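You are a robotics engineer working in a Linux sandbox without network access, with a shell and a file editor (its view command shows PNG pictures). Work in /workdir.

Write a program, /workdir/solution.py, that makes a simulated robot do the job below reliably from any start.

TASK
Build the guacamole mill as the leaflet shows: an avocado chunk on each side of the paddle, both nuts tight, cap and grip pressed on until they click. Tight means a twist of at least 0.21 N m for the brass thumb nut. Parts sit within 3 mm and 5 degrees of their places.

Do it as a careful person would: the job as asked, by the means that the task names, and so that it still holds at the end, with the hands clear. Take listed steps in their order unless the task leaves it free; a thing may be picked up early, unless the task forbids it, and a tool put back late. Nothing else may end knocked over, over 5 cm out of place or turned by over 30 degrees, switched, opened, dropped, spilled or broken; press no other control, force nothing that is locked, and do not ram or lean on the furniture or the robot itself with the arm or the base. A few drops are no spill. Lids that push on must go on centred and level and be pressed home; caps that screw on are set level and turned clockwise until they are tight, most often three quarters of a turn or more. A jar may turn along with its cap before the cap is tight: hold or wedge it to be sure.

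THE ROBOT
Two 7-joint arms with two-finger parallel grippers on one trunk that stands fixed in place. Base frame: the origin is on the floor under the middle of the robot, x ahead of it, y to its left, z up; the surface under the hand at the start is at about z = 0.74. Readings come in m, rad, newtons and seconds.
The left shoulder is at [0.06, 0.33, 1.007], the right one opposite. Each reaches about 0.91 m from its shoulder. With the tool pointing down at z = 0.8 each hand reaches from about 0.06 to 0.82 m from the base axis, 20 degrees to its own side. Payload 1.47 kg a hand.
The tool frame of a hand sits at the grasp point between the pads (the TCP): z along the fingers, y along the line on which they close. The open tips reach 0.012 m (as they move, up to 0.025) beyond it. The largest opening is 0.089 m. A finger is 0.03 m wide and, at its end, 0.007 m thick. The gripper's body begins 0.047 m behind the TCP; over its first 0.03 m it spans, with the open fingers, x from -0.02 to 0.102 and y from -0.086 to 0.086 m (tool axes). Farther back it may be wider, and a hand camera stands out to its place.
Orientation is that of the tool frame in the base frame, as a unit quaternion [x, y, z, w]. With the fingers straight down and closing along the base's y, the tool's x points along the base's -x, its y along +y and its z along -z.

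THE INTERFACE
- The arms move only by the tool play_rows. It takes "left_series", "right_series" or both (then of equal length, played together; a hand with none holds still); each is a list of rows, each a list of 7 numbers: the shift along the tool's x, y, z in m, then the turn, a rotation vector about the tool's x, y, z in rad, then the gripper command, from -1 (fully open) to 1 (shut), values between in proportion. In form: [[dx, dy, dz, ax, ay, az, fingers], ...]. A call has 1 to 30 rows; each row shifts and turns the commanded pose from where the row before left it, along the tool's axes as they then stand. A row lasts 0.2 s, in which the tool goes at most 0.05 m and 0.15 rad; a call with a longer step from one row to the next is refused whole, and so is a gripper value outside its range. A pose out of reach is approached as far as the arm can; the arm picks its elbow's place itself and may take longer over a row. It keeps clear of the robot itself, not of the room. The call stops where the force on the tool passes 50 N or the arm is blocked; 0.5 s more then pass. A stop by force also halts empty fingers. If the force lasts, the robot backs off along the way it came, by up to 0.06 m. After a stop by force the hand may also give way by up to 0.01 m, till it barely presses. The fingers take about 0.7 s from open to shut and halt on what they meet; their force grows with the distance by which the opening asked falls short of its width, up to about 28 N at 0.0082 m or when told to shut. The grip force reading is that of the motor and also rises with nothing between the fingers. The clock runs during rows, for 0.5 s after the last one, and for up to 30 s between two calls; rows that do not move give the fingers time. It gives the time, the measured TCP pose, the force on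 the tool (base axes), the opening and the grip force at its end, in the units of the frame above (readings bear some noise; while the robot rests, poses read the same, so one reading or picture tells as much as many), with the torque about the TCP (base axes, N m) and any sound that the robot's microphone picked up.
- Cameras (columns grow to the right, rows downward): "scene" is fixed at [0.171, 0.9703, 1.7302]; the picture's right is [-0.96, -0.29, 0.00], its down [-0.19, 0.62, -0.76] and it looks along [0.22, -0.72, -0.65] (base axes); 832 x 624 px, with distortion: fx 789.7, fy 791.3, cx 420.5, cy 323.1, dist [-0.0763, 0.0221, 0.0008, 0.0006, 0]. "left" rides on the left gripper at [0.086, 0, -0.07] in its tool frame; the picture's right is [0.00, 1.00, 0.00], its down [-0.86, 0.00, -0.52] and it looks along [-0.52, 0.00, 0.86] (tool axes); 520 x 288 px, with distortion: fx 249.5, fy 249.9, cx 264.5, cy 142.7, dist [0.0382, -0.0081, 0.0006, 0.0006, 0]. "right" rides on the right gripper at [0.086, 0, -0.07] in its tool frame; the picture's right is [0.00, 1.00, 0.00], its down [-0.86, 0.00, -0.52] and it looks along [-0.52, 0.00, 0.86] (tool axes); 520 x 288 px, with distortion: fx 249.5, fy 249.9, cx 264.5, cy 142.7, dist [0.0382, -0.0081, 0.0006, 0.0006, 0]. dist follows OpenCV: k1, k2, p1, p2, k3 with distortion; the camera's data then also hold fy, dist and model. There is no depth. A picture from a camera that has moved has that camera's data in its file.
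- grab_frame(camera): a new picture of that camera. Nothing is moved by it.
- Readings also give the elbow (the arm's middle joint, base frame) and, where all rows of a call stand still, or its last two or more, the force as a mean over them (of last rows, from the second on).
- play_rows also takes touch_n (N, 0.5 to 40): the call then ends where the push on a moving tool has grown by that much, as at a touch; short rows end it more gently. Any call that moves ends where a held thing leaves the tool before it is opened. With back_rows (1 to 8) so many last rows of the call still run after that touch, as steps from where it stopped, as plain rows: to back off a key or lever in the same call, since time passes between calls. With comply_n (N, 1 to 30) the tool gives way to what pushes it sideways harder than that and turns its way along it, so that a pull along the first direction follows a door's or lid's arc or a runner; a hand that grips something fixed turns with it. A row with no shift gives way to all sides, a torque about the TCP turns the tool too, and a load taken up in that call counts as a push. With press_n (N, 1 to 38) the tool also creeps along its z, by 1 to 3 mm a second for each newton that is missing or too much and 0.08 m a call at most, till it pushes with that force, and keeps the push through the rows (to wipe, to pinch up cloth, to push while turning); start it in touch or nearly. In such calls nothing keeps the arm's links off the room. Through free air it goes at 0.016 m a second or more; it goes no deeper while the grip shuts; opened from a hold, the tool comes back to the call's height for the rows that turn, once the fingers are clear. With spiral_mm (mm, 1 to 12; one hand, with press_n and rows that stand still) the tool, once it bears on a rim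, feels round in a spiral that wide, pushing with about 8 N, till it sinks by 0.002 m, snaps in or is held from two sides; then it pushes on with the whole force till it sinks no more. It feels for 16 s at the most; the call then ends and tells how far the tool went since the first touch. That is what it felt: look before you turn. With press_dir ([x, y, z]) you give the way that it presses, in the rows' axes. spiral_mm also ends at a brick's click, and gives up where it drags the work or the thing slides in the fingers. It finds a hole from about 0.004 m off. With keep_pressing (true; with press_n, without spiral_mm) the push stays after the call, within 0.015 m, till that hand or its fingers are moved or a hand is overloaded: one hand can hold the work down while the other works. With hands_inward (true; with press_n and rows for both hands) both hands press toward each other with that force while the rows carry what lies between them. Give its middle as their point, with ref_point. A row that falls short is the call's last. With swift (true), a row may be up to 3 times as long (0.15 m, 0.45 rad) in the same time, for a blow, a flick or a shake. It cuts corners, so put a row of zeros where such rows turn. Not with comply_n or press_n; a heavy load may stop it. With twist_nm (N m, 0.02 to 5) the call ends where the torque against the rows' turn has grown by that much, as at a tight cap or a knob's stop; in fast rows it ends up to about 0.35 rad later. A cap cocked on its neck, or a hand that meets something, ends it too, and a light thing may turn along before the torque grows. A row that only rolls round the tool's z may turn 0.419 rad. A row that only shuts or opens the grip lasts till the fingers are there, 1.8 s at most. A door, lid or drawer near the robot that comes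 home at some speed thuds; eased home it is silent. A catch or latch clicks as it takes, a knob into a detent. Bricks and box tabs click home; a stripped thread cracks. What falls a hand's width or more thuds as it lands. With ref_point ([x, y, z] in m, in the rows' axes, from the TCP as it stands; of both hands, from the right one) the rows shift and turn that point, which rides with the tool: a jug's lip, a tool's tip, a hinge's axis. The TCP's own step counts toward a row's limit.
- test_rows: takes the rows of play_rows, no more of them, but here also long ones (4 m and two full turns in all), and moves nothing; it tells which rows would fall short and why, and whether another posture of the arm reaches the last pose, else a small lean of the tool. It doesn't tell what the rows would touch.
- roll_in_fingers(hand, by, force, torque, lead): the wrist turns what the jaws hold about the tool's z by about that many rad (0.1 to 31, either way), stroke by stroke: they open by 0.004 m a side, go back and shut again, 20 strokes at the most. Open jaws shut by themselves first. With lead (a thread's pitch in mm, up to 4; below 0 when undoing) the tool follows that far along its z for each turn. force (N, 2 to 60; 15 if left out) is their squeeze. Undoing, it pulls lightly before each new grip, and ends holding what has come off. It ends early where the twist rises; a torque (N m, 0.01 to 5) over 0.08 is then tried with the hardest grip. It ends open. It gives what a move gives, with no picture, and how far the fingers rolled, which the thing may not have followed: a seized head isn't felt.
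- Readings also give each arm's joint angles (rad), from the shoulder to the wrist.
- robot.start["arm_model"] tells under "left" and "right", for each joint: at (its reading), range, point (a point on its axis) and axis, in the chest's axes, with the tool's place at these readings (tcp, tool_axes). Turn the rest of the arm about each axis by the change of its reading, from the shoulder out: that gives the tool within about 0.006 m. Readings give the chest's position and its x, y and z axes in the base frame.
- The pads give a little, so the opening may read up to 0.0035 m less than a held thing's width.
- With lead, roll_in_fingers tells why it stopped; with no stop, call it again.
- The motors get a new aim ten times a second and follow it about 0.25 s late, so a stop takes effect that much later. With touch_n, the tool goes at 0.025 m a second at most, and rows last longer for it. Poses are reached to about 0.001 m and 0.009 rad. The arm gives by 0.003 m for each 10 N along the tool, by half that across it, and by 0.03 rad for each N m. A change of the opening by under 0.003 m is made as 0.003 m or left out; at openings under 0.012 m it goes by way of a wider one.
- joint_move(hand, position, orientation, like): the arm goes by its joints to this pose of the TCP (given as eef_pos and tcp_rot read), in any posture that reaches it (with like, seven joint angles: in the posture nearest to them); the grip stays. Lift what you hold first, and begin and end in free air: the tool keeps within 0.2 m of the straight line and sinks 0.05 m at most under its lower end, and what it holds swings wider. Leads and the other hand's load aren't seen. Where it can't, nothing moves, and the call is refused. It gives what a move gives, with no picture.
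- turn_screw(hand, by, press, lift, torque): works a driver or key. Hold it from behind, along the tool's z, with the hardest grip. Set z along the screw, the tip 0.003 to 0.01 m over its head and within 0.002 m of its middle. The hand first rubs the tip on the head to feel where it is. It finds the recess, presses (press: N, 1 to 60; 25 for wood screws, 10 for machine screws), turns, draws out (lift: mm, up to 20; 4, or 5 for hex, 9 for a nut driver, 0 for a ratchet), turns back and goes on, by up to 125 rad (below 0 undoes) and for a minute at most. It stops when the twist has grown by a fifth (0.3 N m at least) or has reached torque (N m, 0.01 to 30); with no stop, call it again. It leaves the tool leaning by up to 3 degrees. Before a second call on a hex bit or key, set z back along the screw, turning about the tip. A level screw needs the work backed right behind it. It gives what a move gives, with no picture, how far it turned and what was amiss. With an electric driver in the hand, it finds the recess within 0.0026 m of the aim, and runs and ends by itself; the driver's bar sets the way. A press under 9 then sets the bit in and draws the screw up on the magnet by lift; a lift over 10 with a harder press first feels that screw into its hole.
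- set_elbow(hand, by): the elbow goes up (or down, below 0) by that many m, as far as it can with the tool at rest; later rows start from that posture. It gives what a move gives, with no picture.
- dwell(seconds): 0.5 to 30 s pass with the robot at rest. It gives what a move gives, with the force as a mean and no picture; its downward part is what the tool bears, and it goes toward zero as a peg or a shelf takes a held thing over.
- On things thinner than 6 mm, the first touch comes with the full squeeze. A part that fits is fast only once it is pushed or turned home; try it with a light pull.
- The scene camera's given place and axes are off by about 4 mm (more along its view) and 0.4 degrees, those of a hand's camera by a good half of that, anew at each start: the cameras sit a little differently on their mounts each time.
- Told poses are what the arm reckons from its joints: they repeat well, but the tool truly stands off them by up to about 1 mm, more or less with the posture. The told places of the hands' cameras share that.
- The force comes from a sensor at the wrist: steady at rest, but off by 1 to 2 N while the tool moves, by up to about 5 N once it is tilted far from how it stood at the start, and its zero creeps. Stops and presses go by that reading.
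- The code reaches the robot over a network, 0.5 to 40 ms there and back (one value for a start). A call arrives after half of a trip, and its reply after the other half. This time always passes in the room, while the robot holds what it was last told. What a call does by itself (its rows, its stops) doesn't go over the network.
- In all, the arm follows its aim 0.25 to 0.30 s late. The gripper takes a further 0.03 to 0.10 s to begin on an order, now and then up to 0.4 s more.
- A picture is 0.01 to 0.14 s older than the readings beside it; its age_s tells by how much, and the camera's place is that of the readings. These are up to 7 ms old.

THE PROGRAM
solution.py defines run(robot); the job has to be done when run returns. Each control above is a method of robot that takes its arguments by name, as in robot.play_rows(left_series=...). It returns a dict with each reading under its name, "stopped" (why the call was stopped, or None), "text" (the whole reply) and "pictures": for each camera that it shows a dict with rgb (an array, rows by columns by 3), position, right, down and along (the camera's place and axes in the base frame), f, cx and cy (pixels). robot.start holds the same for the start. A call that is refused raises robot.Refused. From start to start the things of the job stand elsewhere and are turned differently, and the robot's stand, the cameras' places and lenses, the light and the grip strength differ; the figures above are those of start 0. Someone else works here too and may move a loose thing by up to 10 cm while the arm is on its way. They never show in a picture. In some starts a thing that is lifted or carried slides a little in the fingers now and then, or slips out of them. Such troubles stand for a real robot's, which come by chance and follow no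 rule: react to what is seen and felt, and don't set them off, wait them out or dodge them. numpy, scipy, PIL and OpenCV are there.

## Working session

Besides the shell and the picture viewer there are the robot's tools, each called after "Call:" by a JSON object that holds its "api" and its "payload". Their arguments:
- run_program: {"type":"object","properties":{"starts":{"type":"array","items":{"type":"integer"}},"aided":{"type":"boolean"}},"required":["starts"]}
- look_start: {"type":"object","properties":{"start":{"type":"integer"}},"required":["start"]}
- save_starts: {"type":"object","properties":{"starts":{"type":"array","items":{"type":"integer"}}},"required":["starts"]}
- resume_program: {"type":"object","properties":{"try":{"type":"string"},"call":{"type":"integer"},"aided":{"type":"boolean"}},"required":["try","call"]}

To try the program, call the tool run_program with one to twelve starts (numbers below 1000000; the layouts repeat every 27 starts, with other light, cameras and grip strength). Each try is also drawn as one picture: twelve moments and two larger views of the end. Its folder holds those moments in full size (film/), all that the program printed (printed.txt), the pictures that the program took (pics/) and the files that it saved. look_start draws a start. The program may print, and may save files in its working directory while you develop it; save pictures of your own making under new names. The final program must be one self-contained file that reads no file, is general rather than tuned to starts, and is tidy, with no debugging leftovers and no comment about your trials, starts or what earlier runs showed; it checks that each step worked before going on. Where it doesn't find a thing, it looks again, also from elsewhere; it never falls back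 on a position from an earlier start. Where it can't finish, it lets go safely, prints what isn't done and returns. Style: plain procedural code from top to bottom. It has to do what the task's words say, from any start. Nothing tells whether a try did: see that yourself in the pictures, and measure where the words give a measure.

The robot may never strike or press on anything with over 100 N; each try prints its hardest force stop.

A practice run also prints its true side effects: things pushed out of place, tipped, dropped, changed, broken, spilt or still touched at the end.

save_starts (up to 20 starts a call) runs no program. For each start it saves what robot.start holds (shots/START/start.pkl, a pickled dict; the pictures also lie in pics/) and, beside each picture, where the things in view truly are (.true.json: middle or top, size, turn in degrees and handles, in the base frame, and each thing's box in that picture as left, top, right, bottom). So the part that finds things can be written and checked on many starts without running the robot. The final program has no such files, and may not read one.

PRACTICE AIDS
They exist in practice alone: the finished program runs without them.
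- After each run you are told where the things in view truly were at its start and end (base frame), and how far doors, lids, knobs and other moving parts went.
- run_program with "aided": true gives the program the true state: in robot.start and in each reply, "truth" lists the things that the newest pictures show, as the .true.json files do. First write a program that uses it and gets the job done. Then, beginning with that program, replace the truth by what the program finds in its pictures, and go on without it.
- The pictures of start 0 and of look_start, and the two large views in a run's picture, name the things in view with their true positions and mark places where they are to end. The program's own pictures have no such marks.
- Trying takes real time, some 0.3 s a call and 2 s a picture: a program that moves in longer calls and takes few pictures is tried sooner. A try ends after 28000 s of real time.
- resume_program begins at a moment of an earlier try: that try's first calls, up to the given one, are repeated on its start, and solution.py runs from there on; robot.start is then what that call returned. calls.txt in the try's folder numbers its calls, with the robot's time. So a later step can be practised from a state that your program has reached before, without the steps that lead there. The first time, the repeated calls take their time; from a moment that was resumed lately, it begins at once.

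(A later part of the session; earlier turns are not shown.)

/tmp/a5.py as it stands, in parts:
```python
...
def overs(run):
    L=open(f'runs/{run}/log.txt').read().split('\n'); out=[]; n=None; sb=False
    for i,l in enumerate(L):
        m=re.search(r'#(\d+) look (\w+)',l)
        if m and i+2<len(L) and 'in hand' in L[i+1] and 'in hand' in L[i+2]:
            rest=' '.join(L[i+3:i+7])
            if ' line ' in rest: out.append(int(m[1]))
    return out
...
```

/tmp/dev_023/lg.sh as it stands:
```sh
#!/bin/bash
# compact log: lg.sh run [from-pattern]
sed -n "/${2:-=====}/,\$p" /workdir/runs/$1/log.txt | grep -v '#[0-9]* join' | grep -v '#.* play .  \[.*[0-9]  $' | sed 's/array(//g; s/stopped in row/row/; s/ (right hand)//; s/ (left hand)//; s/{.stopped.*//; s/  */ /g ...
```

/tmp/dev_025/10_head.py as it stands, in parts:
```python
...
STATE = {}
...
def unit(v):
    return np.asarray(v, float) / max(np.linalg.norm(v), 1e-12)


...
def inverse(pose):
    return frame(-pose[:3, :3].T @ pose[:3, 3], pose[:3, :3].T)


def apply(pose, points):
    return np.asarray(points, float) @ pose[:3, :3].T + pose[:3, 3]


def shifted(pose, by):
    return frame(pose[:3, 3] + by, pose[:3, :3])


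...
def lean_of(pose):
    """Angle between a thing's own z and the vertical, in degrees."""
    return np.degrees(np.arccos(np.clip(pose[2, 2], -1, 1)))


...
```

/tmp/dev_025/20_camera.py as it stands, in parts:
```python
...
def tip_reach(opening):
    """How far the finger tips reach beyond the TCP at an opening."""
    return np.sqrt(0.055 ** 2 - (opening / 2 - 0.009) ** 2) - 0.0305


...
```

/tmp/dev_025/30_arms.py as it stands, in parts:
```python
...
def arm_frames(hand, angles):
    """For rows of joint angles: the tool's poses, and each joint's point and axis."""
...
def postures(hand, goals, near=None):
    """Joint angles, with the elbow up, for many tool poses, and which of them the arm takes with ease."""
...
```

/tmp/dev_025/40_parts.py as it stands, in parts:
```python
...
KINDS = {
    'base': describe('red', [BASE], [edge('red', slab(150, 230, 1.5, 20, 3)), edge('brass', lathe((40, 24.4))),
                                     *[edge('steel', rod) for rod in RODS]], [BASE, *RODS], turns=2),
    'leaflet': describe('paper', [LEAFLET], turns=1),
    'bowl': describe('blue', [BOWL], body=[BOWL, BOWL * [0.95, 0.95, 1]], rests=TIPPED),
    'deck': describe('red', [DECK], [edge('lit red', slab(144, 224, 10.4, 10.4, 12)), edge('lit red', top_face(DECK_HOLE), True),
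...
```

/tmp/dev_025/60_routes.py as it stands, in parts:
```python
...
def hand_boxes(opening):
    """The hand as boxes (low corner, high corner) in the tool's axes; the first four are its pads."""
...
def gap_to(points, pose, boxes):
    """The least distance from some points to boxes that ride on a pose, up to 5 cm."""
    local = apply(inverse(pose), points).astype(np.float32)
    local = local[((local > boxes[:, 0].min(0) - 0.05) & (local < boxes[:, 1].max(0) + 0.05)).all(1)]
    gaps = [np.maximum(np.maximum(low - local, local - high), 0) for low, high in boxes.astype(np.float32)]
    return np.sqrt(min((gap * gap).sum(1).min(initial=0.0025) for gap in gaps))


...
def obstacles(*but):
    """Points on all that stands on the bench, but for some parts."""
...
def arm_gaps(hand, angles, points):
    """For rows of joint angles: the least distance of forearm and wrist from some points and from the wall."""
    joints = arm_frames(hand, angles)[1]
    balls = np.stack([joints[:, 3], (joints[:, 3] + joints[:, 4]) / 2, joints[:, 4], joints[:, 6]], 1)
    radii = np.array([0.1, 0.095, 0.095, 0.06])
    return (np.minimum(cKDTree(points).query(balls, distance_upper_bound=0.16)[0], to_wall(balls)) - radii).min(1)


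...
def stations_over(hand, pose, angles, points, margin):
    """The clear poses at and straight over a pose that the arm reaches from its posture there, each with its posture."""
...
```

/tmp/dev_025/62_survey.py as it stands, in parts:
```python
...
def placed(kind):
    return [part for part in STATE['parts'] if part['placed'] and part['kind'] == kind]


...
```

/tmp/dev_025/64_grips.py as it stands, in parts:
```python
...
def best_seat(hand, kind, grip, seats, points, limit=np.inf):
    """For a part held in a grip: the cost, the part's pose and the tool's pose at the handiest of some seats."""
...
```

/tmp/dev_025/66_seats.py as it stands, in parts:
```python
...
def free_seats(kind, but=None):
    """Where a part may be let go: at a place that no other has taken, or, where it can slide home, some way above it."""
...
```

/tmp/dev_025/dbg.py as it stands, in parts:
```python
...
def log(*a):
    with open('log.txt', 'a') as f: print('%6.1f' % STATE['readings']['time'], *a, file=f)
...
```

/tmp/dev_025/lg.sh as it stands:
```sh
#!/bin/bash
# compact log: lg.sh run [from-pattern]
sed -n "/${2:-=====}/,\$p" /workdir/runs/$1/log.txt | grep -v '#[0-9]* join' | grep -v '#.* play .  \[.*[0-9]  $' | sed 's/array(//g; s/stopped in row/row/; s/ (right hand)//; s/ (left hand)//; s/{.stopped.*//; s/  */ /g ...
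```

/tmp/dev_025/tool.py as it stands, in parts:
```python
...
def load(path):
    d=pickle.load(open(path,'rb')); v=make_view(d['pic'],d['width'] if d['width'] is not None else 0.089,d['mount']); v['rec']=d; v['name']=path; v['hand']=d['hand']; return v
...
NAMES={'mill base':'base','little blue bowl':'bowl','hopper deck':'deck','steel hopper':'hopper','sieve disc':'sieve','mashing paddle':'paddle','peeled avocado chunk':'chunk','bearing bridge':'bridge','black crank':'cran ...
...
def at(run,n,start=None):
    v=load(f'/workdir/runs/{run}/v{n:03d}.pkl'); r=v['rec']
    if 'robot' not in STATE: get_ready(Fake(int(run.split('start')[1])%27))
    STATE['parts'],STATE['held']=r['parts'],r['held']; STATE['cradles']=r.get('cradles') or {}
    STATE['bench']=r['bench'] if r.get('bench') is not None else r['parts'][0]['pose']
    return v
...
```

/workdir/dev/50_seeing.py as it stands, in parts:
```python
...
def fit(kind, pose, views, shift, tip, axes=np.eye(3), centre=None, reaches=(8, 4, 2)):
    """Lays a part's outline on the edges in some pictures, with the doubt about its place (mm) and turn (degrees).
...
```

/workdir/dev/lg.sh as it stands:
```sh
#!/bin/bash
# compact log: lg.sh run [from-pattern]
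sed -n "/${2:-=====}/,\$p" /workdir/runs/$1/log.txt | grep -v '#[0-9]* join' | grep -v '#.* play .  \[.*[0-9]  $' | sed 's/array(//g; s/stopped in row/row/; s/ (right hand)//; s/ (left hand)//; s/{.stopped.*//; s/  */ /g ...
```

```bash
cd /workdir; cat > /tmp/b3.py <<'E'
exec(open('/workdir/dev/tool.py').read())
for n in (201,226):
    v=at('025_start93',n)
    d=pickle.load(open('/workdir/runs/025_start93/ck187.pkl','rb')); STATE['robot'].start.update(d['start'])
    STATE['readings'].update(d['readings'])
    held=STATE['held']; hand='left'
    tool=v['tool']; ang=postures(hand,[tool])[0][0]
    STATE['readings'].update({'left_joint angles':ang,'left_width':0.0043})
    grip={'pose':inverse(held['pose']),'width':held['width']}
    c,seat,t=best_seat(hand,'hopper',grip,free_seats('hopper'),obstacles(held['part']))
    goal=shifted(t,Z*seat['rise']); points=obstacles(held['part'])
    print(n,c,goal[:3,3],np.degrees(np.arctan2(goal[1,0],goal[0,0])),180-lean_of(goal),ang,postures(hand,[goal])[0][0])
    for margin in (0.02,0.01,0.007,0.003):
        L=[stations_over(hand,tool,ang,points,margin),stations_over(hand,goal,postures(hand,[goal])[0][0],points,margin)]
        print(margin,[[round(p[2,3],3) for p,_ in l] for l in L])
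    body=KINDS['hopper']['body']; box=np.array([[body.min(0),body.max(0)]])
    for nm,p in (('start',tool),('goal',goal)):
        print(nm,gap_to(points,p,hand_boxes(.0043)),gap_to(points,p@held['pose'],box),arm_gaps(hand,postures(hand,[p])[0],points))
    a,b=L[0][-1][1],L[1][-1][1]
    path=np.linspace(a,b,12); P=arm_frames(hand,path)[0]
    for q,p in zip(path,P): print(p[:3,3],round(180-lean_of(p)),'%.3f %.3f'%(gap_to(points,p,hand_boxes(.0043)),gap_to(points,p@held['pose'],box)),arm_gaps(hand,q[None],points))
E
python3 /tmp/b3.py
```

```text
201 0.0810654891412319 [ 0.5201 -0.1445  0.9734] -44.86899914258425 11.70675541388647 [ 0.1795 -0.5772  0.      2.8228 -0.061   0.8018 -0.0344] [ 0.8735  0.7502  0.      0.9538 -0.2048  1.4592  0.1154]
0.02 [[np.float64(0.889), np.float64(0.914), np.float64(0.939), np.float64(0.964), np.float64(0.989), np.float64(1.014), np.float64(1.039), np.float64(1.064), np.float64(1.089), np.float64(1.114), np.float64(1.139)], []]
0.01 [[np.float64(0.889), np.float64(0.914), np.float64(0.939), np.float64(0.964), np.float64(0.989), np.float64(1.014), np.float64(1.039), np.float64(1.064), np.float64(1.089), np.float64(1.114), np.float64(1.139)], []]
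0.007 [[np.float64(0.889), np.float64(0.914), np.float64(0.939), np.float64(0.964), np.float64(0.989), np.float64(1.014), np.float64(1.039), np.float64(1.064), np.float64(1.089), np.float64(1.114), np.float64(1.139)], []]
0.003 [[np.float64(0.889), np.float64(0.914), np.float64(0.939), np.float64(0.964), np.float64(0.989), np.float64(1.014), np.float64(1.039), np.float64(1.064), np.float64(1.089), np.float64(1.114), np.float64(1.139)], []]
start 0.05 0.025417302 [0.8744]
goal 0.044309612 0.0 [0.4472]Traceback (most recent call last):
  File "/tmp/b3.py", line 19, in <module>
    a,b=L[0][-1][1],L[1][-1][1]
                    ~~~~^^^^
IndexError: list index out of range
```

```bash
cd /workdir; W=175 dev/lg.sh 025_start113 | sed -n 1,110p
```

```text
 32.9 ===== long spacer checkpoint 17 real 65199
 45.1 #20 look right
 45.1 close look long spacer [(0.91, [ 0.5785, -0.3613, 0.7775]), 0), (0.77, [ 0.3376, -0.3214, 0.7895]), 0)]
 45.1 plan right 1.33 0.041999999999999996 tool lean 0
 52.8 #24 look right
 52.8 measure base 0.97 [ 0.4635 -0.0507 0.7517] [ 0.0005 -0.001 -0.0001] 0.4
 59.7 #29 look right
 59.7 hover long spacer 0.9 [ 0.001 -0.0004 -0.0003] 0
 62.7 #31 play r {'touch_n': 4} [ 0.5798 -0.3618 0.8391] F [-0.2, 0.0, 0.1] T [-0.01, -0.02, 0.0] w 0.042 0.0 
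 64.7 #32 play r {'touch_n': 4} [ 0.5799 -0.362 0.8188] F [-0.1, -0.4, 0.1] T [0.05, -0.03, 0.0] w 0.042 0.0 
 65.9 #34 look right
 65.9 in hand 0.65 [-0.0015 -0.0005 -0.0002] [-0.4082 -0.4906 0.0043]
 71.7 #39 look right
 71.7 in hand 0.66 [ 0.0012 -0.0002 0.0001] [-0.089 -1.04 0.018]
 71.7 in hand 0.66 [ 0.0015 -0.0002 -0.0002] [-0.088 -0.9728 0.0207]
 73.9 line [-0.0001 0.0007 0.1241] [-0.0425 0.1218 0.1017]
 74.8 line [ 0.0008 -0.0005 0.1218] [-0.0269 -0.3493 -0.3716]
 75.6 line [ 0.0001 -0.0001 0.1199] [-0.0425 0.1218 0.1017]
 79.5 #44 play r {'touch_n': 4} [ 0.4632 -0.1432 0.9908] F [1.3, 0.7, -0.7] T [0.03, -0.03, 0.0] w 0.02 27.6 row 17: TOUCH 
 79.5 height 0.0778 [0.0008 0.0007]
 80.8 #45 play r {'touch_n': 4} [ 0.4631 -0.1431 0.9863] F [1.1, 0.5, -0.3] T [0.05, -0.04, -0.01] w 0.02 27.5 row 4: TOUCH 
 80.8 height 0.0733 [0.001 0.001]
 82.1 #46 play r {'touch_n': 4} [ 0.4634 -0.1431 0.9803] F [1.1, 0.2, -0.4] T [0.06, -0.05, 0.0] w 0.02 28.1 row 4: TOUCH 
 82.1 height 0.0673 [0.0013 0.001 ]
 86.5 #47 play r {'touch_n': 4} [ 0.4636 -0.1429 0.914 ] F [2.6, 1.9, 0.7] T [0.01, -0.01, -0.01] w 0.02 28.3 
 86.5 height 0.001 [0.0011 0.0013]
 90.8 ===== long spacer checkpoint 50 real 65328
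 94.6 #53 look right
 94.6 measure base 0.98 [ 0.4642 -0.0515 0.7516] [ 0.0006 -0.0007 -0.0001] -0.1
 94.6 measure long spacer 0.76 [ 0.4646 -0.1416 0.7736] [-0.0005 0.0005 -0. ] 29.9
 94.6 off long spacer 0.0019 0.0
 94.6 ===== long spacer checkpoint 53 real 65336
 102.1 #57 look right
 102.1 close look long spacer [(0.9, [ 0.3365, -0.321 , 0.7895]), 0)]
 102.1 plan right 1.33 0.041999999999999996 tool lean 0
 108.8 #60 look right
 108.8 hover long spacer 0.84 [ 0.0001 -0.0001 -0.0001] 0
 111.8 #62 play r {'touch_n': 4} [ 0.3366 -0.3208 0.8514] F [0.0, -0.3, 0.0] T [0.04, -0.01, 0.01] w 0.0416 0.0 
 113.8 #63 play r {'touch_n': 4} [ 0.3368 -0.3206 0.8312] F [-0.3, 0.2, -0.2] T [-0.04, -0.06, 0.0] w 0.0416 0.1 
 115.0 #65 look right
 115.0 in hand 0.6 [-0.0012 0.0002 -0.0003] [ 0.1369 -0.6911 0.0099]
 122.6 #71 look right
 122.6 in hand 0.64 [ 0.0005 -0.0002 -0.0003] [-0.0726 -0.4532 0.0205]
 122.6 in hand 0.63 [ 0.0007 -0.0002 -0.0005] [-0.0331 -0.4338 0.012 ]
 124.8 line [ 0.0003 -0.0007 0.1236] [-0.0935 -0.0403 -0.2081]
 125.7 line [0. 0.0007 0.1224] [0.3712 0.0251 0.3063]
 126.7 line [ 0.0001 -0.0003 0.1198] [-0.0926 -0.0398 -0.3141]
 128.7 #76 play r {'touch_n': 4} [0.4628 0.0387 1.0286] F [-0.1, -0.2, -0.2] T [0.0, -0.03, 0.0] w 0.0192 28.3 row 7: TOUCH 
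 128.7 height 0.1151 [ 0.0001 -0.0002]
 131.2 #77 play r {'touch_n': 4} [0.4623 0.0388 1.0017] F [-0.3, 0.6, -0.7] T [0.0, -0.02, 0.0] w 0.0188 28.0 row 10: TOUCH 
 131.2 height 0.0882 [-0.0005 -0.0002]
 132.8 #78 play r {'touch_n': 4} [0.4626 0.0393 0.9908] F [-0.3, 0.7, -0.3] T [0.03, -0.07, 0.0] w 0.0188 28.1 row 5: TOUCH 
 132.8 height 0.0773 [-0.0002 0.0003]
 134.3 #79 play r {'touch_n': 4} [0.4624 0.0396 0.9821] F [0.5, 3.0, -1.0] T [0.06, -0.05, 0.0] w 0.0188 27.9 row 5: TOUCH 
 134.3 height 0.0686 [-0.0005 0.0008]
 136.2 #80 play r {'touch_n': 4} [0.4624 0.0398 0.9636] F [0.3, 2.9, -1.3] T [0.05, -0.11, 0.0] w 0.0188 27.8 row 7: TOUCH 
 136.2 height 0.0501 [-0.0004 0.0008]
 137.4 #81 play r {'touch_n': 4} [0.4623 0.04 0.9612] F [0.5, 3.0, -0.9] T [0.03, -0.02, 0.0] w 0.0188 28.4 row 3: TOUCH 
 137.4 height 0.0477 [-0.0005 0.001 ]
 138.8 #82 play r {'touch_n': 4} [0.4621 0.0396 0.9544] F [0.3, 2.8, -1.0] T [0.03, -0.06, -0.01] w 0.0188 27.9 row 4: TOUCH 
 138.8 height 0.0409 [-0.0007 0.0006]
 140.1 #83 play r {'touch_n': 4} [0.4616 0.04 0.9471] F [0.2, 3.2, -1.2] T [0.04, -0.06, 0.0] w 0.0188 27.5 row 4: TOUCH 
 140.1 height 0.0336 [-0.0012 0.001 ]
 141.8 #84 play r {'touch_n': 4} [0.4614 0.04 0.9341] F [0.3, 3.5, -0.9] T [0.01, -0.05, -0.01] w 0.0188 27.2 row 6: TOUCH 
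 141.8 height 0.0206 [-0.0014 0.001 ]
 143.1 #85 play r {'touch_n': 4} [0.4613 0.0396 0.9294] F [-0.1, 3.4, -0.7] T [0.01, -0.08, 0.0] w 0.0188 28.3 row 4: TOUCH 
 143.1 height 0.0159 [-0.0015 0.0006]
 143.1 SETBACK the long spacer does not go into its place
 143.1 #86 look right
 143.1 #87 look left
 149.7 #88 play r {'touch_n': 6} [0.4624 0.0392 1.0492] F [-0.1, -0.4, -0.2] T [0.04, -0.02, 0.0] w 0.0188 27.5 
 149.7 #89 look right
 149.7 in hand 0.62 [ 0.0003 -0.0005 -0.0003] [-0.3288 -0.2895 0.0081]
 149.7 in hand 0.61 [ 0.0005 -0.0005 -0.0009] [-0.267 -0.1451 0.0165]
 158.3 #94 play r {'touch_n': 4} [ 0.3347 -0.3212 0.831 ] F [0.2, -0.2, 0.4] T [0.02, 0.0, 0.01] w 0.0188 27.6 
 162.1 ===== long spacer checkpoint 97 real 65544
 165.3 #99 look right
 165.3 close look long spacer [(0.89, [ 0.3366, -0.3215, 0.7895]), 0)]
 165.3 plan right 2.33 0.041999999999999996 tool lean 0
 180.4 #103 look right
 180.4 measure base 0.98 [ 0.4623 -0.0516 0.7515] [-0.0019 -0.0001 -0.0001] 0.7
 186.6 #108 look right
 186.6 hover long spacer 0.84 [ 0. -0.0002 -0.0001] 0
 189.6 #110 play r {'touch_n': 4} [ 0.3373 -0.3214 0.8515] F [0.0, -0.4, 0.1] T [0.06, -0.02, 0.0] w 0.0416 0.1 
 191.6 #111 play r {'touch_n': 4} [ 0.337 -0.3215 0.831 ] F [-0.1, -0.3, -0.2] T [0.05, -0.03, 0.0] w 0.0416 0.1 
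 192.8 #113 look right
 192.8 in hand 0.44 [-0.0009 0.0001 -0.0001] [ 0.0335 0.0297 -0.0021]
 200.7 #119 look right
 200.7 in hand 0.63 [ 0.0007 -0.0002 -0.0013] [-0.1234 -0.8646 0.0006]
 200.7 in hand 0.64 [ 0.0013 -0.0002 -0.0017] [-0.1129 -1.1739 -0.0042]
 202.9 line [-0.0002 -0.0009 0.1252] [-0.3466 -0.2688 0.3501]
 203.9 line [0.0009 0.0005 0.1212] [ 0.1671 -0.3009 -0.1142]
 204.7 line [-0.0009 -0.0006 0.12 ] [ 0.1561 0.3161 -0.1119]
 206.7 #124 play r {'touch_n': 4} [0.4609 0.0396 1.0284] F [0.3, -0.1, -0.3] T [0.07, -0.06, 0.0] w 0.0184 28.0 row 8: TOUCH 
 206.7 height 0.1144 [0.0001 0.0003]
 211.0 #125 play r {'touch_n': 4} [0.4604 0.0406 0.9675] F [-0.6, 0.7, 0.1] T [0.03, 0.04, -0.01] w 0.0184 28.0 row 19: TOUCH 
 211.0 height 0.0535 [-0.0006 0.0012]
 213.9 #126 play r {'touch_n': 4} [0.4607 0.0407 0.9303] F [-0.8, 1.5, -0.7] T [0.02, -0.06, -0.01] w 0.0184 28.3 row 12: TOUCH 
 213.9 height 0.0163 [-0.0003 0.0013]
 215.8 #127 play r {'touch_n': 4} [0.4604 0.0409 0.9149] F [-0.8, 0.5, 0.5] T [0.07, -0.09, 0.0] w 0.0184 27.4 
 215.8 height 0.0009 [-0.0006 0.0015]
 220.2 ===== long spacer checkpoint 130 real 65702
 223.6 #133 look right
 223.6 measure base 0.99 [ 0.4614 -0.0511 0.7514] [-0.0009 0.0005 -0.0001] 1.4
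 223.6 measure long spacer 0.77 [ 0.4642 -0.1415 0.7734] [ 0. -0.0003 -0. ] 31.4
 223.6 measure long spacer 0.58 [0.459 0.0401 0.7734] [ 0.0005 -0.0023 -0. ] 46.4
 223.6 off long spacer 0.0008 0.0
 223.6 ===== bowl checkpoint 133 real 65709
 228.7 #137 look right
 228.7 close look bowl [(0.92, [ 0.4884, -0.2701, 0.7797]), 0)]
```

```bash
cd /workdir; ls runs | tr '\n' ' '; cat > /tmp/b4.py <<'E'
import glob,re,collections
D=collections.defaultdict(list)
for f in sorted(glob.glob('/workdir/runs/0[12]*/log.txt')):
    run=f.split('/')[-2]
    if int(run[:3])<17: continue
    tag=None;cur=None
    for l in open(f):
        m=re.search(r'===== (.*) checkpoint',l)
        if m:
            tag=m.group(1);cur=None;continue
        if ' line ' in l and cur is None: cur=[];D[tag].append((run,cur))
        if cur is not None:
            m=re.search(r' height (\S+)',l)
            if m: cur.append('%.0f'%(float(m.group(1))*1000))
            if ' feel ' in l: cur.append('f')
            if 'SETBACK' in l: cur.append('X')
for k,v in D.items():
    print('==',k,len(v)); print(' | '.join(r[1:3]+'.'+r.split('start')[1]+': '+' '.join(c) for r,c in v))
E
python3 /tmp/b4.py
```

```text
003_start3 004_start4 005_start4 006_start4 007_start3 008_start0 008_start1 008_start11 008_start12 008_start14 008_start2 008_start5 008_start7 009_start1 009_start12 009_start18 009_start9 010_start1 010_start12 011_start27 011_start28 011_start30 011_start31 011_start32 011_start38 011_start41 011_start45 012_start1 012_start10 012_start21 012_start6 013_start1 013_start10 013_start19 013_start6 014_start6 015_start6 016_start6 017_start6 018_start6 019_start6 020_start6 021_start6 022_start6 023_start57 023_start65 023_start68 023_start72 024_start107 024_start81 024_start82 024_start86 024_start88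 024_start92 024_start95 024_start97 025_start113 025_start84 025_start93 025_start99 == nut 8
20.6: 15 14 15 f 7 | 20.6: 15 15 9 | 23.65: 6 | 23.65: 14 8 | 23.68: 15 14 7 | 23.68: 10 X | 25.93: 14 6 | 25.93: 14 6
== crank 4
21.6: -0 | 23.65: 12 12 11 12 12 12 12 12 12 12 X | 23.65: 21 21 21 f -1 | 25.93: -0
== cap 3
21.6: 2 | 23.65: 2 | 25.93: 2
== grip 4
21.6: 2 | 22.6: 2 | 23.65: 15 14 8 8 4 | 25.93: 1
== long spacer 15
23.57: -0 | 23.57: 122 122 110 111 4 0 | 23.65: -0 | 23.65: 116 116 100 0 | 23.68: 1 | 23.68: 109 108 15 14 -0 | 25.113: 78 73 67 1 | 25.113: 115 88 77 69 50 48 41 34 21 16 X | 25.113: 114 54 16 1 | 25.84: 0 | 25.84: 101 101 101 101 100 101 101 100 101 101 X | 25.84: 111 111 110 111 109 109 108 107 108 106 X | 25.84: 106 106 105 106 104 104 103 102 101 102 X X | 25.93: 0 | 25.93: 0
== bowl 5
23.57: -2 | 23.65: -0 | 23.68: -0 | 25.113: -1 | 25.93: -0
== deck 5
23.57: -0 | 23.65: -0 | 23.68: -0 | 25.113: 0 | 25.93: -1
== hopper 5
23.57: -1 | 23.65: -1 | 23.68: -1 | 25.113: -0 | 25.93: -2
== sieve 5
23.57: 1 | 23.65: 0 | 23.68: 0 | 25.113: 2 2 2 | 25.93: 1
== paddle 5
23.57: -1 | 23.65: -0 | 23.68: -1 | 25.113: -0 | 25.93: -1
== chunk 10
23.57: -1 | 23.57: 0 | 23.65: 0 | 23.65: 0 | 23.68: -0 | 23.68: 0 | 25.113: -1 | 25.113: 0 | 25.93: -1 | 25.93: 0
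== short spacer 9
23.57: 28 28 28 28 0 | 23.65: 1 | 23.65: 28 28 13 0 | 23.68: -0 | 23.68: 13 1 | 25.113: 27 1 | 25.113: 11 1 | 25.93: 0 | 25.93: 73 50 23 17 -1
== bridge 10
23.65: 43 31 0 | 23.68: 48 48 48 49 48 48 48 48 48 49 X | 23.68: 43 33 32 32 f 15 2 | 25.113: 43 36 36 f 36 f 36 36 f 36 f 36 f 36 36 f 36 f X | 25.113: 43 32 31 31 f 31 f 31 31 f 31 f 32 f 32 31 f 31 f X | 25.113: 58 58 f 48 48 48 f 48 f 48 f 48 48 f 43 37 37 f 36 f 36 36 f 36 f 36 f 36 36 f 36 f X | 25.113: 43 36 36 f 36 f 31 31 31 f 31 f 31 31 f 31 f 31 f 31 31 f 31 f X | 25.113: 48 48 f 42 36 36 f 36 f 36 36 f 36 f 36 f 36 36 f 36 f X | 25.113: 42 32 31 31 f 31 f 31 31 f 31 f 31 f 31 31 f 31 f X | 25.93: 43 35 35 f 31 14 14 0
```

```bash
cat /tmp/a5.py; echo; echo -----; cat /tmp/a6.py
```

```text
exec(open('/workdir/dev/tool.py').read())
import re
def overs(run):
    L=open(f'runs/{run}/log.txt').read().split('\n'); out=[]; n=None; sb=False
    for i,l in enumerate(L):
        m=re.search(r'#(\d+) look (\w+)',l)
        if m and i+2<len(L) and 'in hand' in L[i+1] and 'in hand' in L[i+2]:
            rest=' '.join(L[i+3:i+7])
            if ' line ' in rest: out.append(int(m[1]))
    return out
if __name__=='__main__':
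    ims=[]
    for n in overs('025_start93'):
        v=at('025_start93',n); im=show(v,0.88)
        p=(placed('bridge') or placed('deck') or placed('base'))[0]
        draw(im,v,p['kind'],p['pose'],0.88); ims.append(im)
    tile(ims)

-----
__name__='x'
exec(open('/tmp/a5.py').read())
import sys
def exposed(part, view):
    order = ['base', *PLACES]
    above = [body_of(other) for other in STATE['parts'] if other['placed'] and other['kind'] in order[order.index(part['kind']) + 1:]
             and other['kind'] not in ('paddle', 'sieve')]
    H=STATE['held']
    above += [apply(view['tool']@H['pose'], KINDS[H['part']['kind']]['body'])] if H else []
    return {**view, 'hidden': [outline(view, corners(p))[3] for p in above]}
def mill_views(view):
    base=placed('base')[0]
    parts=[p for k in (('deck','hopper','bridge') if placed('deck') else ('base','bowl')) for p in placed(k)]
    return [{**exposed(p,view),'kind':p['kind'],'offset':inverse(base['pose'])@p['pose']} for p in parts]
A=[]
for run in sys.argv[1:]:
    for n in overs(run):
        v=at(run,n); H=STATE['held']; kind=H['part']['kind']
        if 'place' not in H['seat'] and not H['seat']['catches']: continue
        likeness(v,'red')
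        STATE['readings']={}; 
        import types
        _l=look; look=lambda h:v
        s0=check_hold(); look=_l
        base=placed('base')[0]; V=mill_views(v)
        cnt=sum(int(part_rows(w,w['kind'],base['pose']@w['offset'],3)[:,8].sum()) for w in V)
        res=[]
        for zd in (0.1,1.0):
            pose,share=fit('base',base['pose'],V,(1.5,1.5,zd),(.01,.01,.4),centre=H['seat']['pose'][:3,3],reaches=(5,3,2))
            res.append(pose@inverse(base['pose']))
        off=[fit('base',shifted(base['pose'],d),V,(1.5,1.5,.1),(.01,.01,.4),reaches=(5,3,2))[1] for d in ([0.02,0.01,0],[0,-0.03,0],[-.03,0,0])]
        T=[t for t in v['rec']['truth'] if t['name'] in NAMES]
        hp=v['tool']@H['pose']; b=KINDS[kind]['body']; c=apply(hp,(b.min(0)+b.max(0))/2)
        C=[t for t in T if NAMES[t['name']]==kind]
        if not C: continue
        eh=(np.array(min(C,key=lambda t:np.linalg.norm(c-t['centre']))['centre'])-c)[:2]*1000
        em=[[(np.array(t['centre'])-apply(ch,p['pose'][:3,3]))[:2]*1000 for p in STATE['parts'] if p['placed'] and p['kind'] in (('deck','hopper','sieve','paddle','bridge') if placed('deck') else ('base','bowl')) for t in T if NAMES[t['name']]==p['kind']] for ch in [np.eye(4)]+res]
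        if not em[0]: continue
        e=[eh-np.mean(m,0) for m in em]
        print('%-13s %4d %-12s hold %.2f n %3d share %.2f moved %s  err before %s after %s zfree %s dz %.1f'%(run,n,kind,s0,cnt,share,np.round(off,2),e[0].round(1),e[1].round(1),e[2].round(1),res[1][2,3]*1000))
```

```bash
cd /workdir; cat > /tmp/b5.py <<'E'
__name__='x'
exec(open('/tmp/a5.py').read())
def pairs(run):
    L=open(f'runs/{run}/log.txt').read().split('\n'); out=[]; seize=None
    O=overs(run)
    for i,l in enumerate(L):
        m=re.search(r'#(\d+) look (\w+)',l)
        if m and i+2<len(L) and 'in hand' in L[i+1] and 'in hand' not in L[i+2]: seize=int(m[1])
        if m and int(m[1]) in O and seize: out.append((seize,int(m[1])))
    return out
def hold(view,kind,hp,width,doubts):
    tool=view['tool']; pads=apply(tool,Z*(tip_reach(width)-0.007))
    axes=np.c_[unit(np.cross(tool[:3,1],Z)),tool[:3,1],unit(np.cross(np.cross(tool[:3,1],Z),tool[:3,1]))]
    roll=4 if kind in('bowl','hopper') else 0.4
    pose,share=fit(kind,tool@hp,[view],doubts[0],(roll,*doubts[1]),axes,pads,(5,3,2))
    if kind=='crank': pose=fit('keyhole',pose,[view],(1,1,.01),(.01,.01,.01),reaches=(4,3,2))[0]
    return inverse(tool)@pose
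OV=((0.3,0.2,0.6),(1,.4))
CF={'now':(((1.2,.3,.3),(.5,.4)),OV),'none':(None,None),'z':(((.1,.3,1.5),(.5,.4)),OV),'mix':(((.6,.3,1.),(.5,.4)),OV),'mix2':(((.7,.3,.7),(.5,.4)),OV),'notilt':(((.6,.3,1.),(.05,.4)),((0.3,0.2,0.6),(.2,.4)))}
R=collections.defaultdict(list)
for run in sys.argv[1:]:
    for m,n in pairs(run):
        v0=at(run,m); hp0=STATE['held']['pose'].copy(); v=at(run,n); H=STATE['held']; kind=H['part']['kind']
        T=[t for t in v['rec']['truth'] if t['name'] in NAMES]; C=[t for t in T if NAMES[t['name']]==kind]
        em=[(np.array(t['centre'])-p['pose'][:3,3])*1000 for p in STATE['parts'] if p['placed'] and p['kind'] in (('deck','hopper') if placed('deck') else ('base',)) for t in T if NAMES[t['name']]==p['kind']]
        if not C or not em: continue
        em=np.mean(em,0)*[1,1,0]; b=KINDS[kind]['body']; row={}
        for nm,(a,o) in CF.items():
            hp=hp0
            if a: hp=hold(v,kind,hold(v0,kind,hp,H['width'],a),H['width'],o)
            c=apply(v['tool']@hp,(b.min(0)+b.max(0))/2)
            e=(np.array(min(C,key=lambda t:np.linalg.norm(c-t['centre']))['centre'])-c)*1000-em
            y=v['tool'][:3,1]; x=unit(np.cross(y,Z)); x*=np.sign(x@(v['tool'][:3,0]+0.3*v['tool'][:3,2]))
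            row[nm]=np.array([e@x,e@y,e[2]])
        if max(np.abs(r).max() for r in row.values())>12: continue
        R[kind].append(row)
        if kind in('bridge','crank'): print(run,n,kind,'lean %d'%(180-lean_of(v['tool'])),{k:r.round(1) for k,r in row.items()})
for k,rows in R.items():
    print('%-13s n=%d'%(k,len(rows)),'  '.join('%s x%5.1f±%.1f'%(nm,np.mean([r[nm][0] for r in rows]),np.std([r[nm][0] for r in rows])) for nm in CF),'| y now %.1f none %.1f'%tuple(np.sqrt(np.mean([r[nm][1]**2 for r in rows])) for nm in('now','none')),'| z now %.1f mix %.1f'%tuple(np.mean([r[nm][2] for r in rows]) for nm in('now','mix')))
E
python3 /tmp/b5.py 023_start57 023_start65 023_start68 025_start113 025_start93
```

```text
023_start65 425 bridge lean 0 {'now': array([-0.3, -0.1, -0.7]), 'none': array([-0.3, -0.1, -0.5]), 'z': array([-0.3, -0.1, -0.7]), 'mix': array([-0.3, -0.1, -0.7]), 'mix2': array([-0.3, -0.1, -0.7]), 'notilt': array([-0.3, -0.1, -0.5])}
023_start65 551 crank lean 0 {'now': array([-0.6,  0.3,  0.4]), 'none': array([-0.4,  0.6,  0.2]), 'z': array([-0.1,  0.3,  1. ]), 'mix': array([-0.4,  0.3,  0.6]), 'mix2': array([-0.5,  0.3,  0.5]), 'notilt': array([-0.2,  0.3,  0.9])}
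023_start65 667 crank lean 0 {'now': array([ 1.9, -1. ,  0.6]), 'none': array([ 2.4, -1. ,  0.5]), 'z': array([ 2.2, -0.9,  1.2]), 'mix': array([ 2.4, -0.9,  1.3]), 'mix2': array([ 2.2, -0.9,  1.2]), 'notilt': array([ 2.4, -1. ,  1.1])}
023_start68 457 bridge lean 0 {'now': array([-2.8, -0.9, -2.1]), 'none': array([-1.4, -0.9, -2.3]), 'z': array([-1.7, -0.8, -0.9]), 'mix': array([-1.8, -0.8, -1.1]), 'mix2': array([-2.2, -0.9, -1.5]), 'notilt': array([-1.9, -1.1, -1.8])}
023_start68 572 bridge lean 0 {'now': array([-1.4, -1. , -1.4]), 'none': array([ 0.1, -1. , -1.5]), 'z': array([-0.1, -1. , -0.3]), 'mix': array([-0.7, -1. , -0.7]), 'mix2': array([-0.9, -1. , -1. ]), 'notilt': array([-0.5, -1.2, -1. ])}
025_start113 461 bridge lean 0 {'now': array([-2.5,  0.6,  0.5]), 'none': array([-1.4,  0.5, -0.1]), 'z': array([-1.6,  0.6,  1.4]), 'mix': array([-1.9,  0.6,  1.2]), 'mix2': array([-2. ,  0.6,  1. ]), 'notilt': array([-1.9,  0.6,  1.3])}
025_start113 591 bridge lean 0 {'now': array([-2.7, -0.4,  0.5]), 'none': array([-1. , -0.5, -0. ]), 'z': array([-1.1, -0.4,  1.5]), 'mix': array([-1.6, -0.5,  1.5]), 'mix2': array([-1.9, -0.5,  1.4]), 'notilt': array([-1.6, -0.5,  1.7])}
025_start113 723 bridge lean 15 {'now': array([-5. , -0. , -0.3]), 'none': array([-1.8, -0. , -0.6]), 'z': array([-1.8, -0. ,  1.5]), 'mix': array([-2.4, -0. ,  1.2]), 'mix2': array([-2.9, -0.1,  0.9]), 'notilt': array([-2.3, -0. ,  1.4])}
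025_start113 919 bridge lean 15 {'now': array([-2.9, -0.1,  1. ]), 'none': array([-2.5, -0.1,  0.2]), 'z': array([-2.8, -0.1,  1.1]), 'mix': array([-2.9, -0.1,  1.1]), 'mix2': array([-2.9, -0.1,  1. ]), 'notilt': array([-2.9, -0.1,  1.1])}
025_start113 1076 bridge lean 0 {'now': array([-2.6, -1. ,  0.6]), 'none': array([-1.2, -1.1,  0.1]), 'z': array([-1.4, -1. ,  1.8]), 'mix': array([-1.8, -1. ,  1.6]), 'mix2': array([-2. , -1. ,  1.3]), 'notilt': array([-1.7, -1. ,  1.7])}
025_start113 1251 bridge lean 15 {'now': array([-1.5, -0.1,  1.1]), 'none': array([-1.1, -0.1,  0.1]), 'z': array([-1.4, -0.1,  1.3]), 'mix': array([-1.5, -0.1,  1.2]), 'mix2': array([-1.5, -0.1,  1.1]), 'notilt': array([-1.5, -0.1,  1.2])}
025_start93 530 bridge lean 0 {'now': array([-0.6, -0.3,  0.1]), 'none': array([ 1.1, -0.4,  0.1]), 'z': array([ 1.1, -0.3,  0.7]), 'mix': array([ 0.5, -0.3,  0.4]), 'mix2': array([-0.2, -0.3,  0.6]), 'notilt': array([ 0.4, -0.3,  0.3])}
025_start93 647 crank lean 0 {'now': array([-1.4, -0.9,  0.1]), 'none': array([-1.6, -0.8, -0.1]), 'z': array([-1.2, -0.9,  0.3]), 'mix': array([-1.1, -0.9,  0.5]), 'mix2': array([-1.2, -0.9,  0.4]), 'notilt': array([-0.7, -0.9,  0.9])}
long spacer   n=11 now x -0.4±1.0  none x  0.1±0.8  z x -0.1±0.8  mix x -0.1±0.8  mix2 x -0.2±0.8  notilt x -0.1±0.8 | y now 0.5 none 0.5 | z now 1.1 mix 1.6
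bowl          n=5 now x  0.5±0.7  none x -0.1±0.4  z x  0.5±0.5  mix x  0.5±0.6  mix2 x  0.5±0.6  notilt x  0.6±0.6 | y now 1.3 none 1.6 | z now 1.5 mix 1.7
deck          n=5 now x  0.2±0.5  none x  0.5±0.8  z x  0.2±0.5  mix x  0.2±0.5  mix2 x  0.2±0.5  notilt x  0.2±0.5 | y now 0.5 none 0.8 | z now 0.7 mix 0.9
hopper        n=5 now x  0.5±0.7  none x  0.3±1.1  z x  0.5±0.7  mix x  0.5±0.7  mix2 x  0.5±0.7  notilt x  0.5±0.7 | y now 0.5 none 1.3 | z now 1.3 mix 1.4
sieve         n=5 now x  0.6±0.2  none x  0.3±0.3  z x  0.5±0.2  mix x  0.7±0.2  mix2 x  0.6±0.2  notilt x  0.5±0.2 | y now 0.6 none 0.6 | z now 0.2 mix 0.3
paddle        n=5 now x  0.4±0.6  none x  0.7±0.6  z x  0.8±0.6  mix x  0.7±0.5  mix2 x  0.6±0.6  notilt x  0.8±0.5 | y now 0.5 none 0.5 | z now 0.6 mix 1.1
chunk         n=10 now x -0.1±0.7  none x  0.2±0.5  z x  0.2±0.5  mix x  0.1±0.5  mix2 x  0.0±0.5  notilt x  0.1±0.5 | y now 0.8 none 0.7 | z now 0.5 mix 0.7
short spacer  n=9 now x -0.6±0.7  none x -0.3±0.6  z x -0.0±0.8  mix x -0.1±0.5  mix2 x -0.2±0.6  notilt x -0.1±0.6 | y now 0.5 none 0.4 | z now 1.0 mix 1.4
bridge        n=10 now x -2.2±1.3  none x -0.9±1.0  z x -1.1±1.0  mix x -1.4±1.0  mix2 x -1.7±0.9  notilt x -1.4±1.0 | y now 0.6 none 0.6 | z now -0.1 mix 0.6
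nut           n=6 now x -0.6±1.3  none x -0.3±1.1  z x -0.2±1.1  mix x -0.2±1.1  mix2 x -0.3±1.1  notilt x -0.2±1.1 | y now 1.6 none 1.6 | z now 0.4 mix 0.8
crank         n=3 now x -0.0±1.4  none x  0.1±1.7  z x  0.3±1.4  mix x  0.3±1.5  mix2 x  0.2±1.5  notilt x  0.5±1.4 | y now 0.8 none 0.8 | z now 0.4 mix 0.8
cap           n=1 now x -1.2±0.0  none x -0.3±0.0  z x -0.4±0.0  mix x -1.0±0.0  mix2 x -1.1±0.0  notilt x -1.0±0.0 | y now 2.0 none 1.9 | z now -0.6 mix -0.2
grip          n=1 now x  2.0±0.0  none x  2.0±0.0  z x  1.7±0.0  mix x  2.1±0.0  mix2 x  2.1±0.0  notilt x  2.1±0.0 | y now 0.6 none 0.6 | z now 0.1 mix 0.1
```

```bash
cd /workdir; for k in base deck bridge; do echo -n "$k: "; cat runs/02[0-5]*/log.txt | grep " measure $k " | awk '{print $4}' | sort -n | tr '\n' ' '; echo; done; for k in bowl hopper sieve paddle chunk nut crank cap grip; do echo -n "$k: "; cat runs/02[0-5]*/log.txt | grep " measure $k " | awk '{print $4}' | sort -n | tr '\n' ' '; echo; done;  for k in long short; do echo -n "$k: "; cat runs/02[0-5]*/log.txt | grep " measure $k " | awk '{print $5}' | sort -n | tr '\n' ' '; echo; done; cat dev/moved.py; grep -n "in hand" runs/025_start84/log.txt | head -30; grep -n "look" runs/025_start84/log.txt | sed -n 8,40p | tr '\n' ' '
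```

```text
base: 0.01 0.01 0.03 0.23 0.84 0.85 0.85 0.85 0.86 0.86 0.86 0.87 0.87 0.97 0.97 0.97 0.97 0.98 0.98 0.98 0.98 0.98 0.99 0.99 0.99 0.99 0.99 0.99 1.0 1.0 1.0 1.0 1.0 
deck: 0.68 0.7 0.7 0.82 0.83 0.83 0.83 0.83 0.84 0.84 0.84 0.85 0.85 0.85 0.85 0.85 0.85 0.87 0.87 0.87 0.87 0.87 0.88 0.88 0.88 0.88 0.88 0.88 0.88 0.88 0.88 0.89 0.89 0.89 0.89 0.89 0.89 0.89 0.9 0.9 0.9 0.9 0.9 0.9 0.9 0.91 0.91 0.91 0.91 0.92 0.92 0.92 0.93 0.93 0.95 0.96 0.96 0.96 0.97 0.97 0.97 0.98 0.98 0.98 0.98 0.99 
bridge: 0.41 0.49 0.52 0.52 0.53 0.54 0.54 0.54 0.55 0.55 0.55 0.57 0.57 0.57 0.58 0.58 0.58 0.58 0.58 0.58 0.59 0.59 0.59 0.66 0.68 0.68 0.68 0.69 0.7 0.7 0.71 0.71 0.71 0.71 0.72 0.72 0.74 0.77 0.79 0.8 0.8 0.8 0.81 
bowl: 0.98 0.99 0.99 0.99 1.0 
hopper: 0.75 0.77 0.78 0.79 0.79 0.81 
sieve: 0.05 0.07 0.07 0.1 0.13 0.16 0.22 0.23 0.28 0.35 
paddle: 0.75 0.76 0.79 0.79 0.79 0.8 0.82 0.84 0.84 0.84 0.85 0.86 0.86 0.87 0.88 0.88 0.88 0.88 0.89 0.9 0.9 0.9 0.9 0.91 0.91 0.91 0.92 0.92 0.94 0.95 0.97 0.97 0.97 0.98 0.98 0.98 0.98 0.98 0.98 0.98 0.99 0.99 1.0 
chunk: 0.4 0.43 0.44 0.44 0.45 0.53 0.54 0.55 0.58 0.59 0.68 0.68 0.68 0.75 0.77 0.78 0.88 
nut: 0.0 0.0 0.02 0.04 0.06 0.07 0.07 0.08 0.09 0.09 0.1 0.11 0.12 0.52 0.52 0.53 0.53 0.55 0.56 0.57 0.58 0.58 0.6 0.63 0.63 0.64 
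crank: 0.48 0.49 0.51 0.59 0.61 0.62 0.63 0.64 0.66 0.7 0.72 
cap: 0.81 0.81 0.92 0.96 0.96 1.0 
grip: 0.0 0.0 0.0 0.0 0.0 0.0 0.7 0.72 0.77 0.93 0.95 
long: 0.55 0.58 0.6 0.66 0.66 0.66 0.68 0.69 0.69 0.69 0.71 0.72 0.73 0.73 0.76 0.77 
short: 0.42 0.43 0.43 0.45 0.45 0.45 0.65 0.66 0.72 0.74 0.78 0.78 0.79 
import sys,glob,pickle,numpy as np
for run in sys.argv[1:]:
    last={}; touched=set(); out=[]
    for f in sorted(glob.glob(f'{run}/v*.pkl'),key=lambda f:int(f.split('/v')[-1][:-4])):
        d=pickle.load(open(f,'rb')); H=d.get('held'); n=f.split('/v')[-1][:-4]
        for t in d.get('truth') or []:
            if 'centre' not in t: continue
            c=np.array(t['centre']); L=last.setdefault(t['name'],[])
            if L and c[2]<0.8 and min(np.linalg.norm(c-o) for o in L)>0.006 and not (H and H['part']['kind'].split()[-1] in t['name']):
                out.append(f"{n}:{d['tag']}|{t['name']} {c.round(3)} t{t['tilt']} nearest {min(np.linalg.norm(c-o) for o in L):.3f}")
            L.append(c)
    print(run,*out,sep='\n   ')
60:  64.7 in hand 0.63 [-0.0007  0.0004 -0.0001] [ 0.3533 -0.4188 -0.0038]
66:  70.3 in hand 0.64 [ 0.0002 -0.0001 -0.0001] [-0.0325 -0.204   0.0014]
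67:  70.3 in hand 0.66 [-0.0004 -0.0001  0.001 ] [-0.0519  0.5662  0.0105]
104: 104.4 in hand 0.7 [-0.0005  0.0002 -0.0002] [ 0.0197  0.014  -0.1193]
110: 113.5 in hand 0.18 [-0.0001 -0.      0.0004] [-0.0273  0.2329 -0.0014]
111: 113.5 in hand 0.24 [-0.0038  0.      0.0024] [-0.0672  5.3521  0.032 ]
116: 113.5 in hand 0.16 [-0.0001 -0.      0.0001] [-0.0003  0.2525  0.0028]
117: 113.5 in hand 0.23 [-0.0036  0.      0.0021] [-0.0635  5.0397  0.0345]
146: 151.0 in hand 0.72 [-0.0008  0.0001 -0.0002] [ 0.0115 -0.1046 -0.0322]
152: 159.3 in hand 0.19 [-0.0002 -0.0001 -0.0003] [ 0.0257  0.3442 -0.0125]
153: 159.3 in hand 0.32 [-0.0036 -0.0002  0.0024] [-0.122   5.5656  0.0217]
158: 162.6 in hand 0.25 [-0.0002 -0.0001  0.0001] [-0.0988  0.306   0.0085]
159: 162.6 in hand 0.25 [-0.0002 -0.      0.0002] [-0.1038  0.5569  0.0197]
201: 224.9 in hand 0.25 [-0.0001 -0.0001  0.    ] [-0.0966  0.1674  0.0065]
202: 224.9 in hand 0.24 [-0.0001  0.      0.0002] [-0.0452  0.3718  0.0175]
231: 262.3 in hand 0.66 [-0.0008  0.0002 -0.0001] [ 0.0088  0.2326 -0.1998]
237: 270.6 in hand 0.01 [0.     0.     0.0002] [-0.0026 -0.0306  0.0004]
238: 270.6 in hand 0.09 [-0.0011  0.     -0.0042] [-0.0247  1.675   0.0014]
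243: 270.6 in hand 0.01 [0.     0.     0.0001] [ 0.0042 -0.0115  0.0006]
244: 270.6 in hand 0.09 [-0.0011  0.     -0.0044] [-0.0161  1.6975  0.0033]
274: 308.9 in hand 0.55 [-0.0002 -0.0001 -0.0001] [-0.0107  0.04   -0.0282]
282: 323.2 in hand 0.77 [-0.      0.      0.0001] [ 0.061   0.0075 -0.0018]
283: 323.2 in hand 0.78 [0.0001 0.     0.0002] [ 0.051  -0.0261 -0.0068]
323: 376.8 in hand 0.89 [ 0.0001 -0.      0.    ] [-0.0081 -0.0697 -0.0082]
324: 376.8 in hand 0.88 [ 0.0001 -0.      0.0001] [ 0.0011 -0.0589 -0.0154]
356: 422.9 in hand 0.64 [-0.0004  0.0001 -0.0001] [ 0.0033 -0.0052  0.1142]
364: 438.1 in hand 0.79 [-0.0007  0.     -0.0017] [ 0.0573  1.6591 -0.0002]
365: 438.1 in hand 0.79 [-0.0007 -0.     -0.0018] [ 0.04    1.6544 -0.0079]
405: 491.4 in hand 0.9 [ 0. -0. -0.] [-0.0368 -0.0021 -0.0074]
406: 491.4 in hand 0.9 [ 0.0002 -0.      0.0003] [-0.0466  0.0846 -0.0093]
41:  44.7 #21 look right 42:  44.7 close look long spacer [(0.86, array([ 0.681 , -0.235 ,  0.7769]), 0), (0.83, array([ 0.3962, -0.5184,  0.7494]), 90)] 47:  52.5 #25 look right 53:  58.7 #30 look right 59:  64.7 #35 look right 65:  70.3 #40 look right 84:  89.9 #52 look right 92:  94.8 #56 look right 93:  94.8 close look long spacer [(0.89, array([ 0.396 , -0.5182,  0.7494]), 91)] 97:  98.4 #59 look right 103: 104.4 #64 look right 109: 113.5 #69 look right 113: 113.5 #70 look right 114: 113.5 #71 look left 115: 113.5 #72 look right 127: 129.2 #81 look right 128: 129.2 close look long spacer [(0.88, array([ 0.3958, -0.5182,  0.7493]), 90)] 133: 137.1 #85 look right 139: 145.0 #90 look right 145: 151.0 #95 look right 151: 159.3 #100 look right 157: 162.6 #104 look right 197: 221.6 #128 look right 198: 221.6 #129 look left 200: 224.9 #131 look right 212: 241.9 #140 look right 213: 241.9 close look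 long spacer [(0.89, array([ 0.396 , -0.5216,  0.7497]), 90)] 218: 248.7 #144 look right 224: 256.6 #149 look right 230: 262.3 #154 look right 236: 270.6 #159 look right 240: 270.6 #160 look right 241: 270.6 #161 look left 
```

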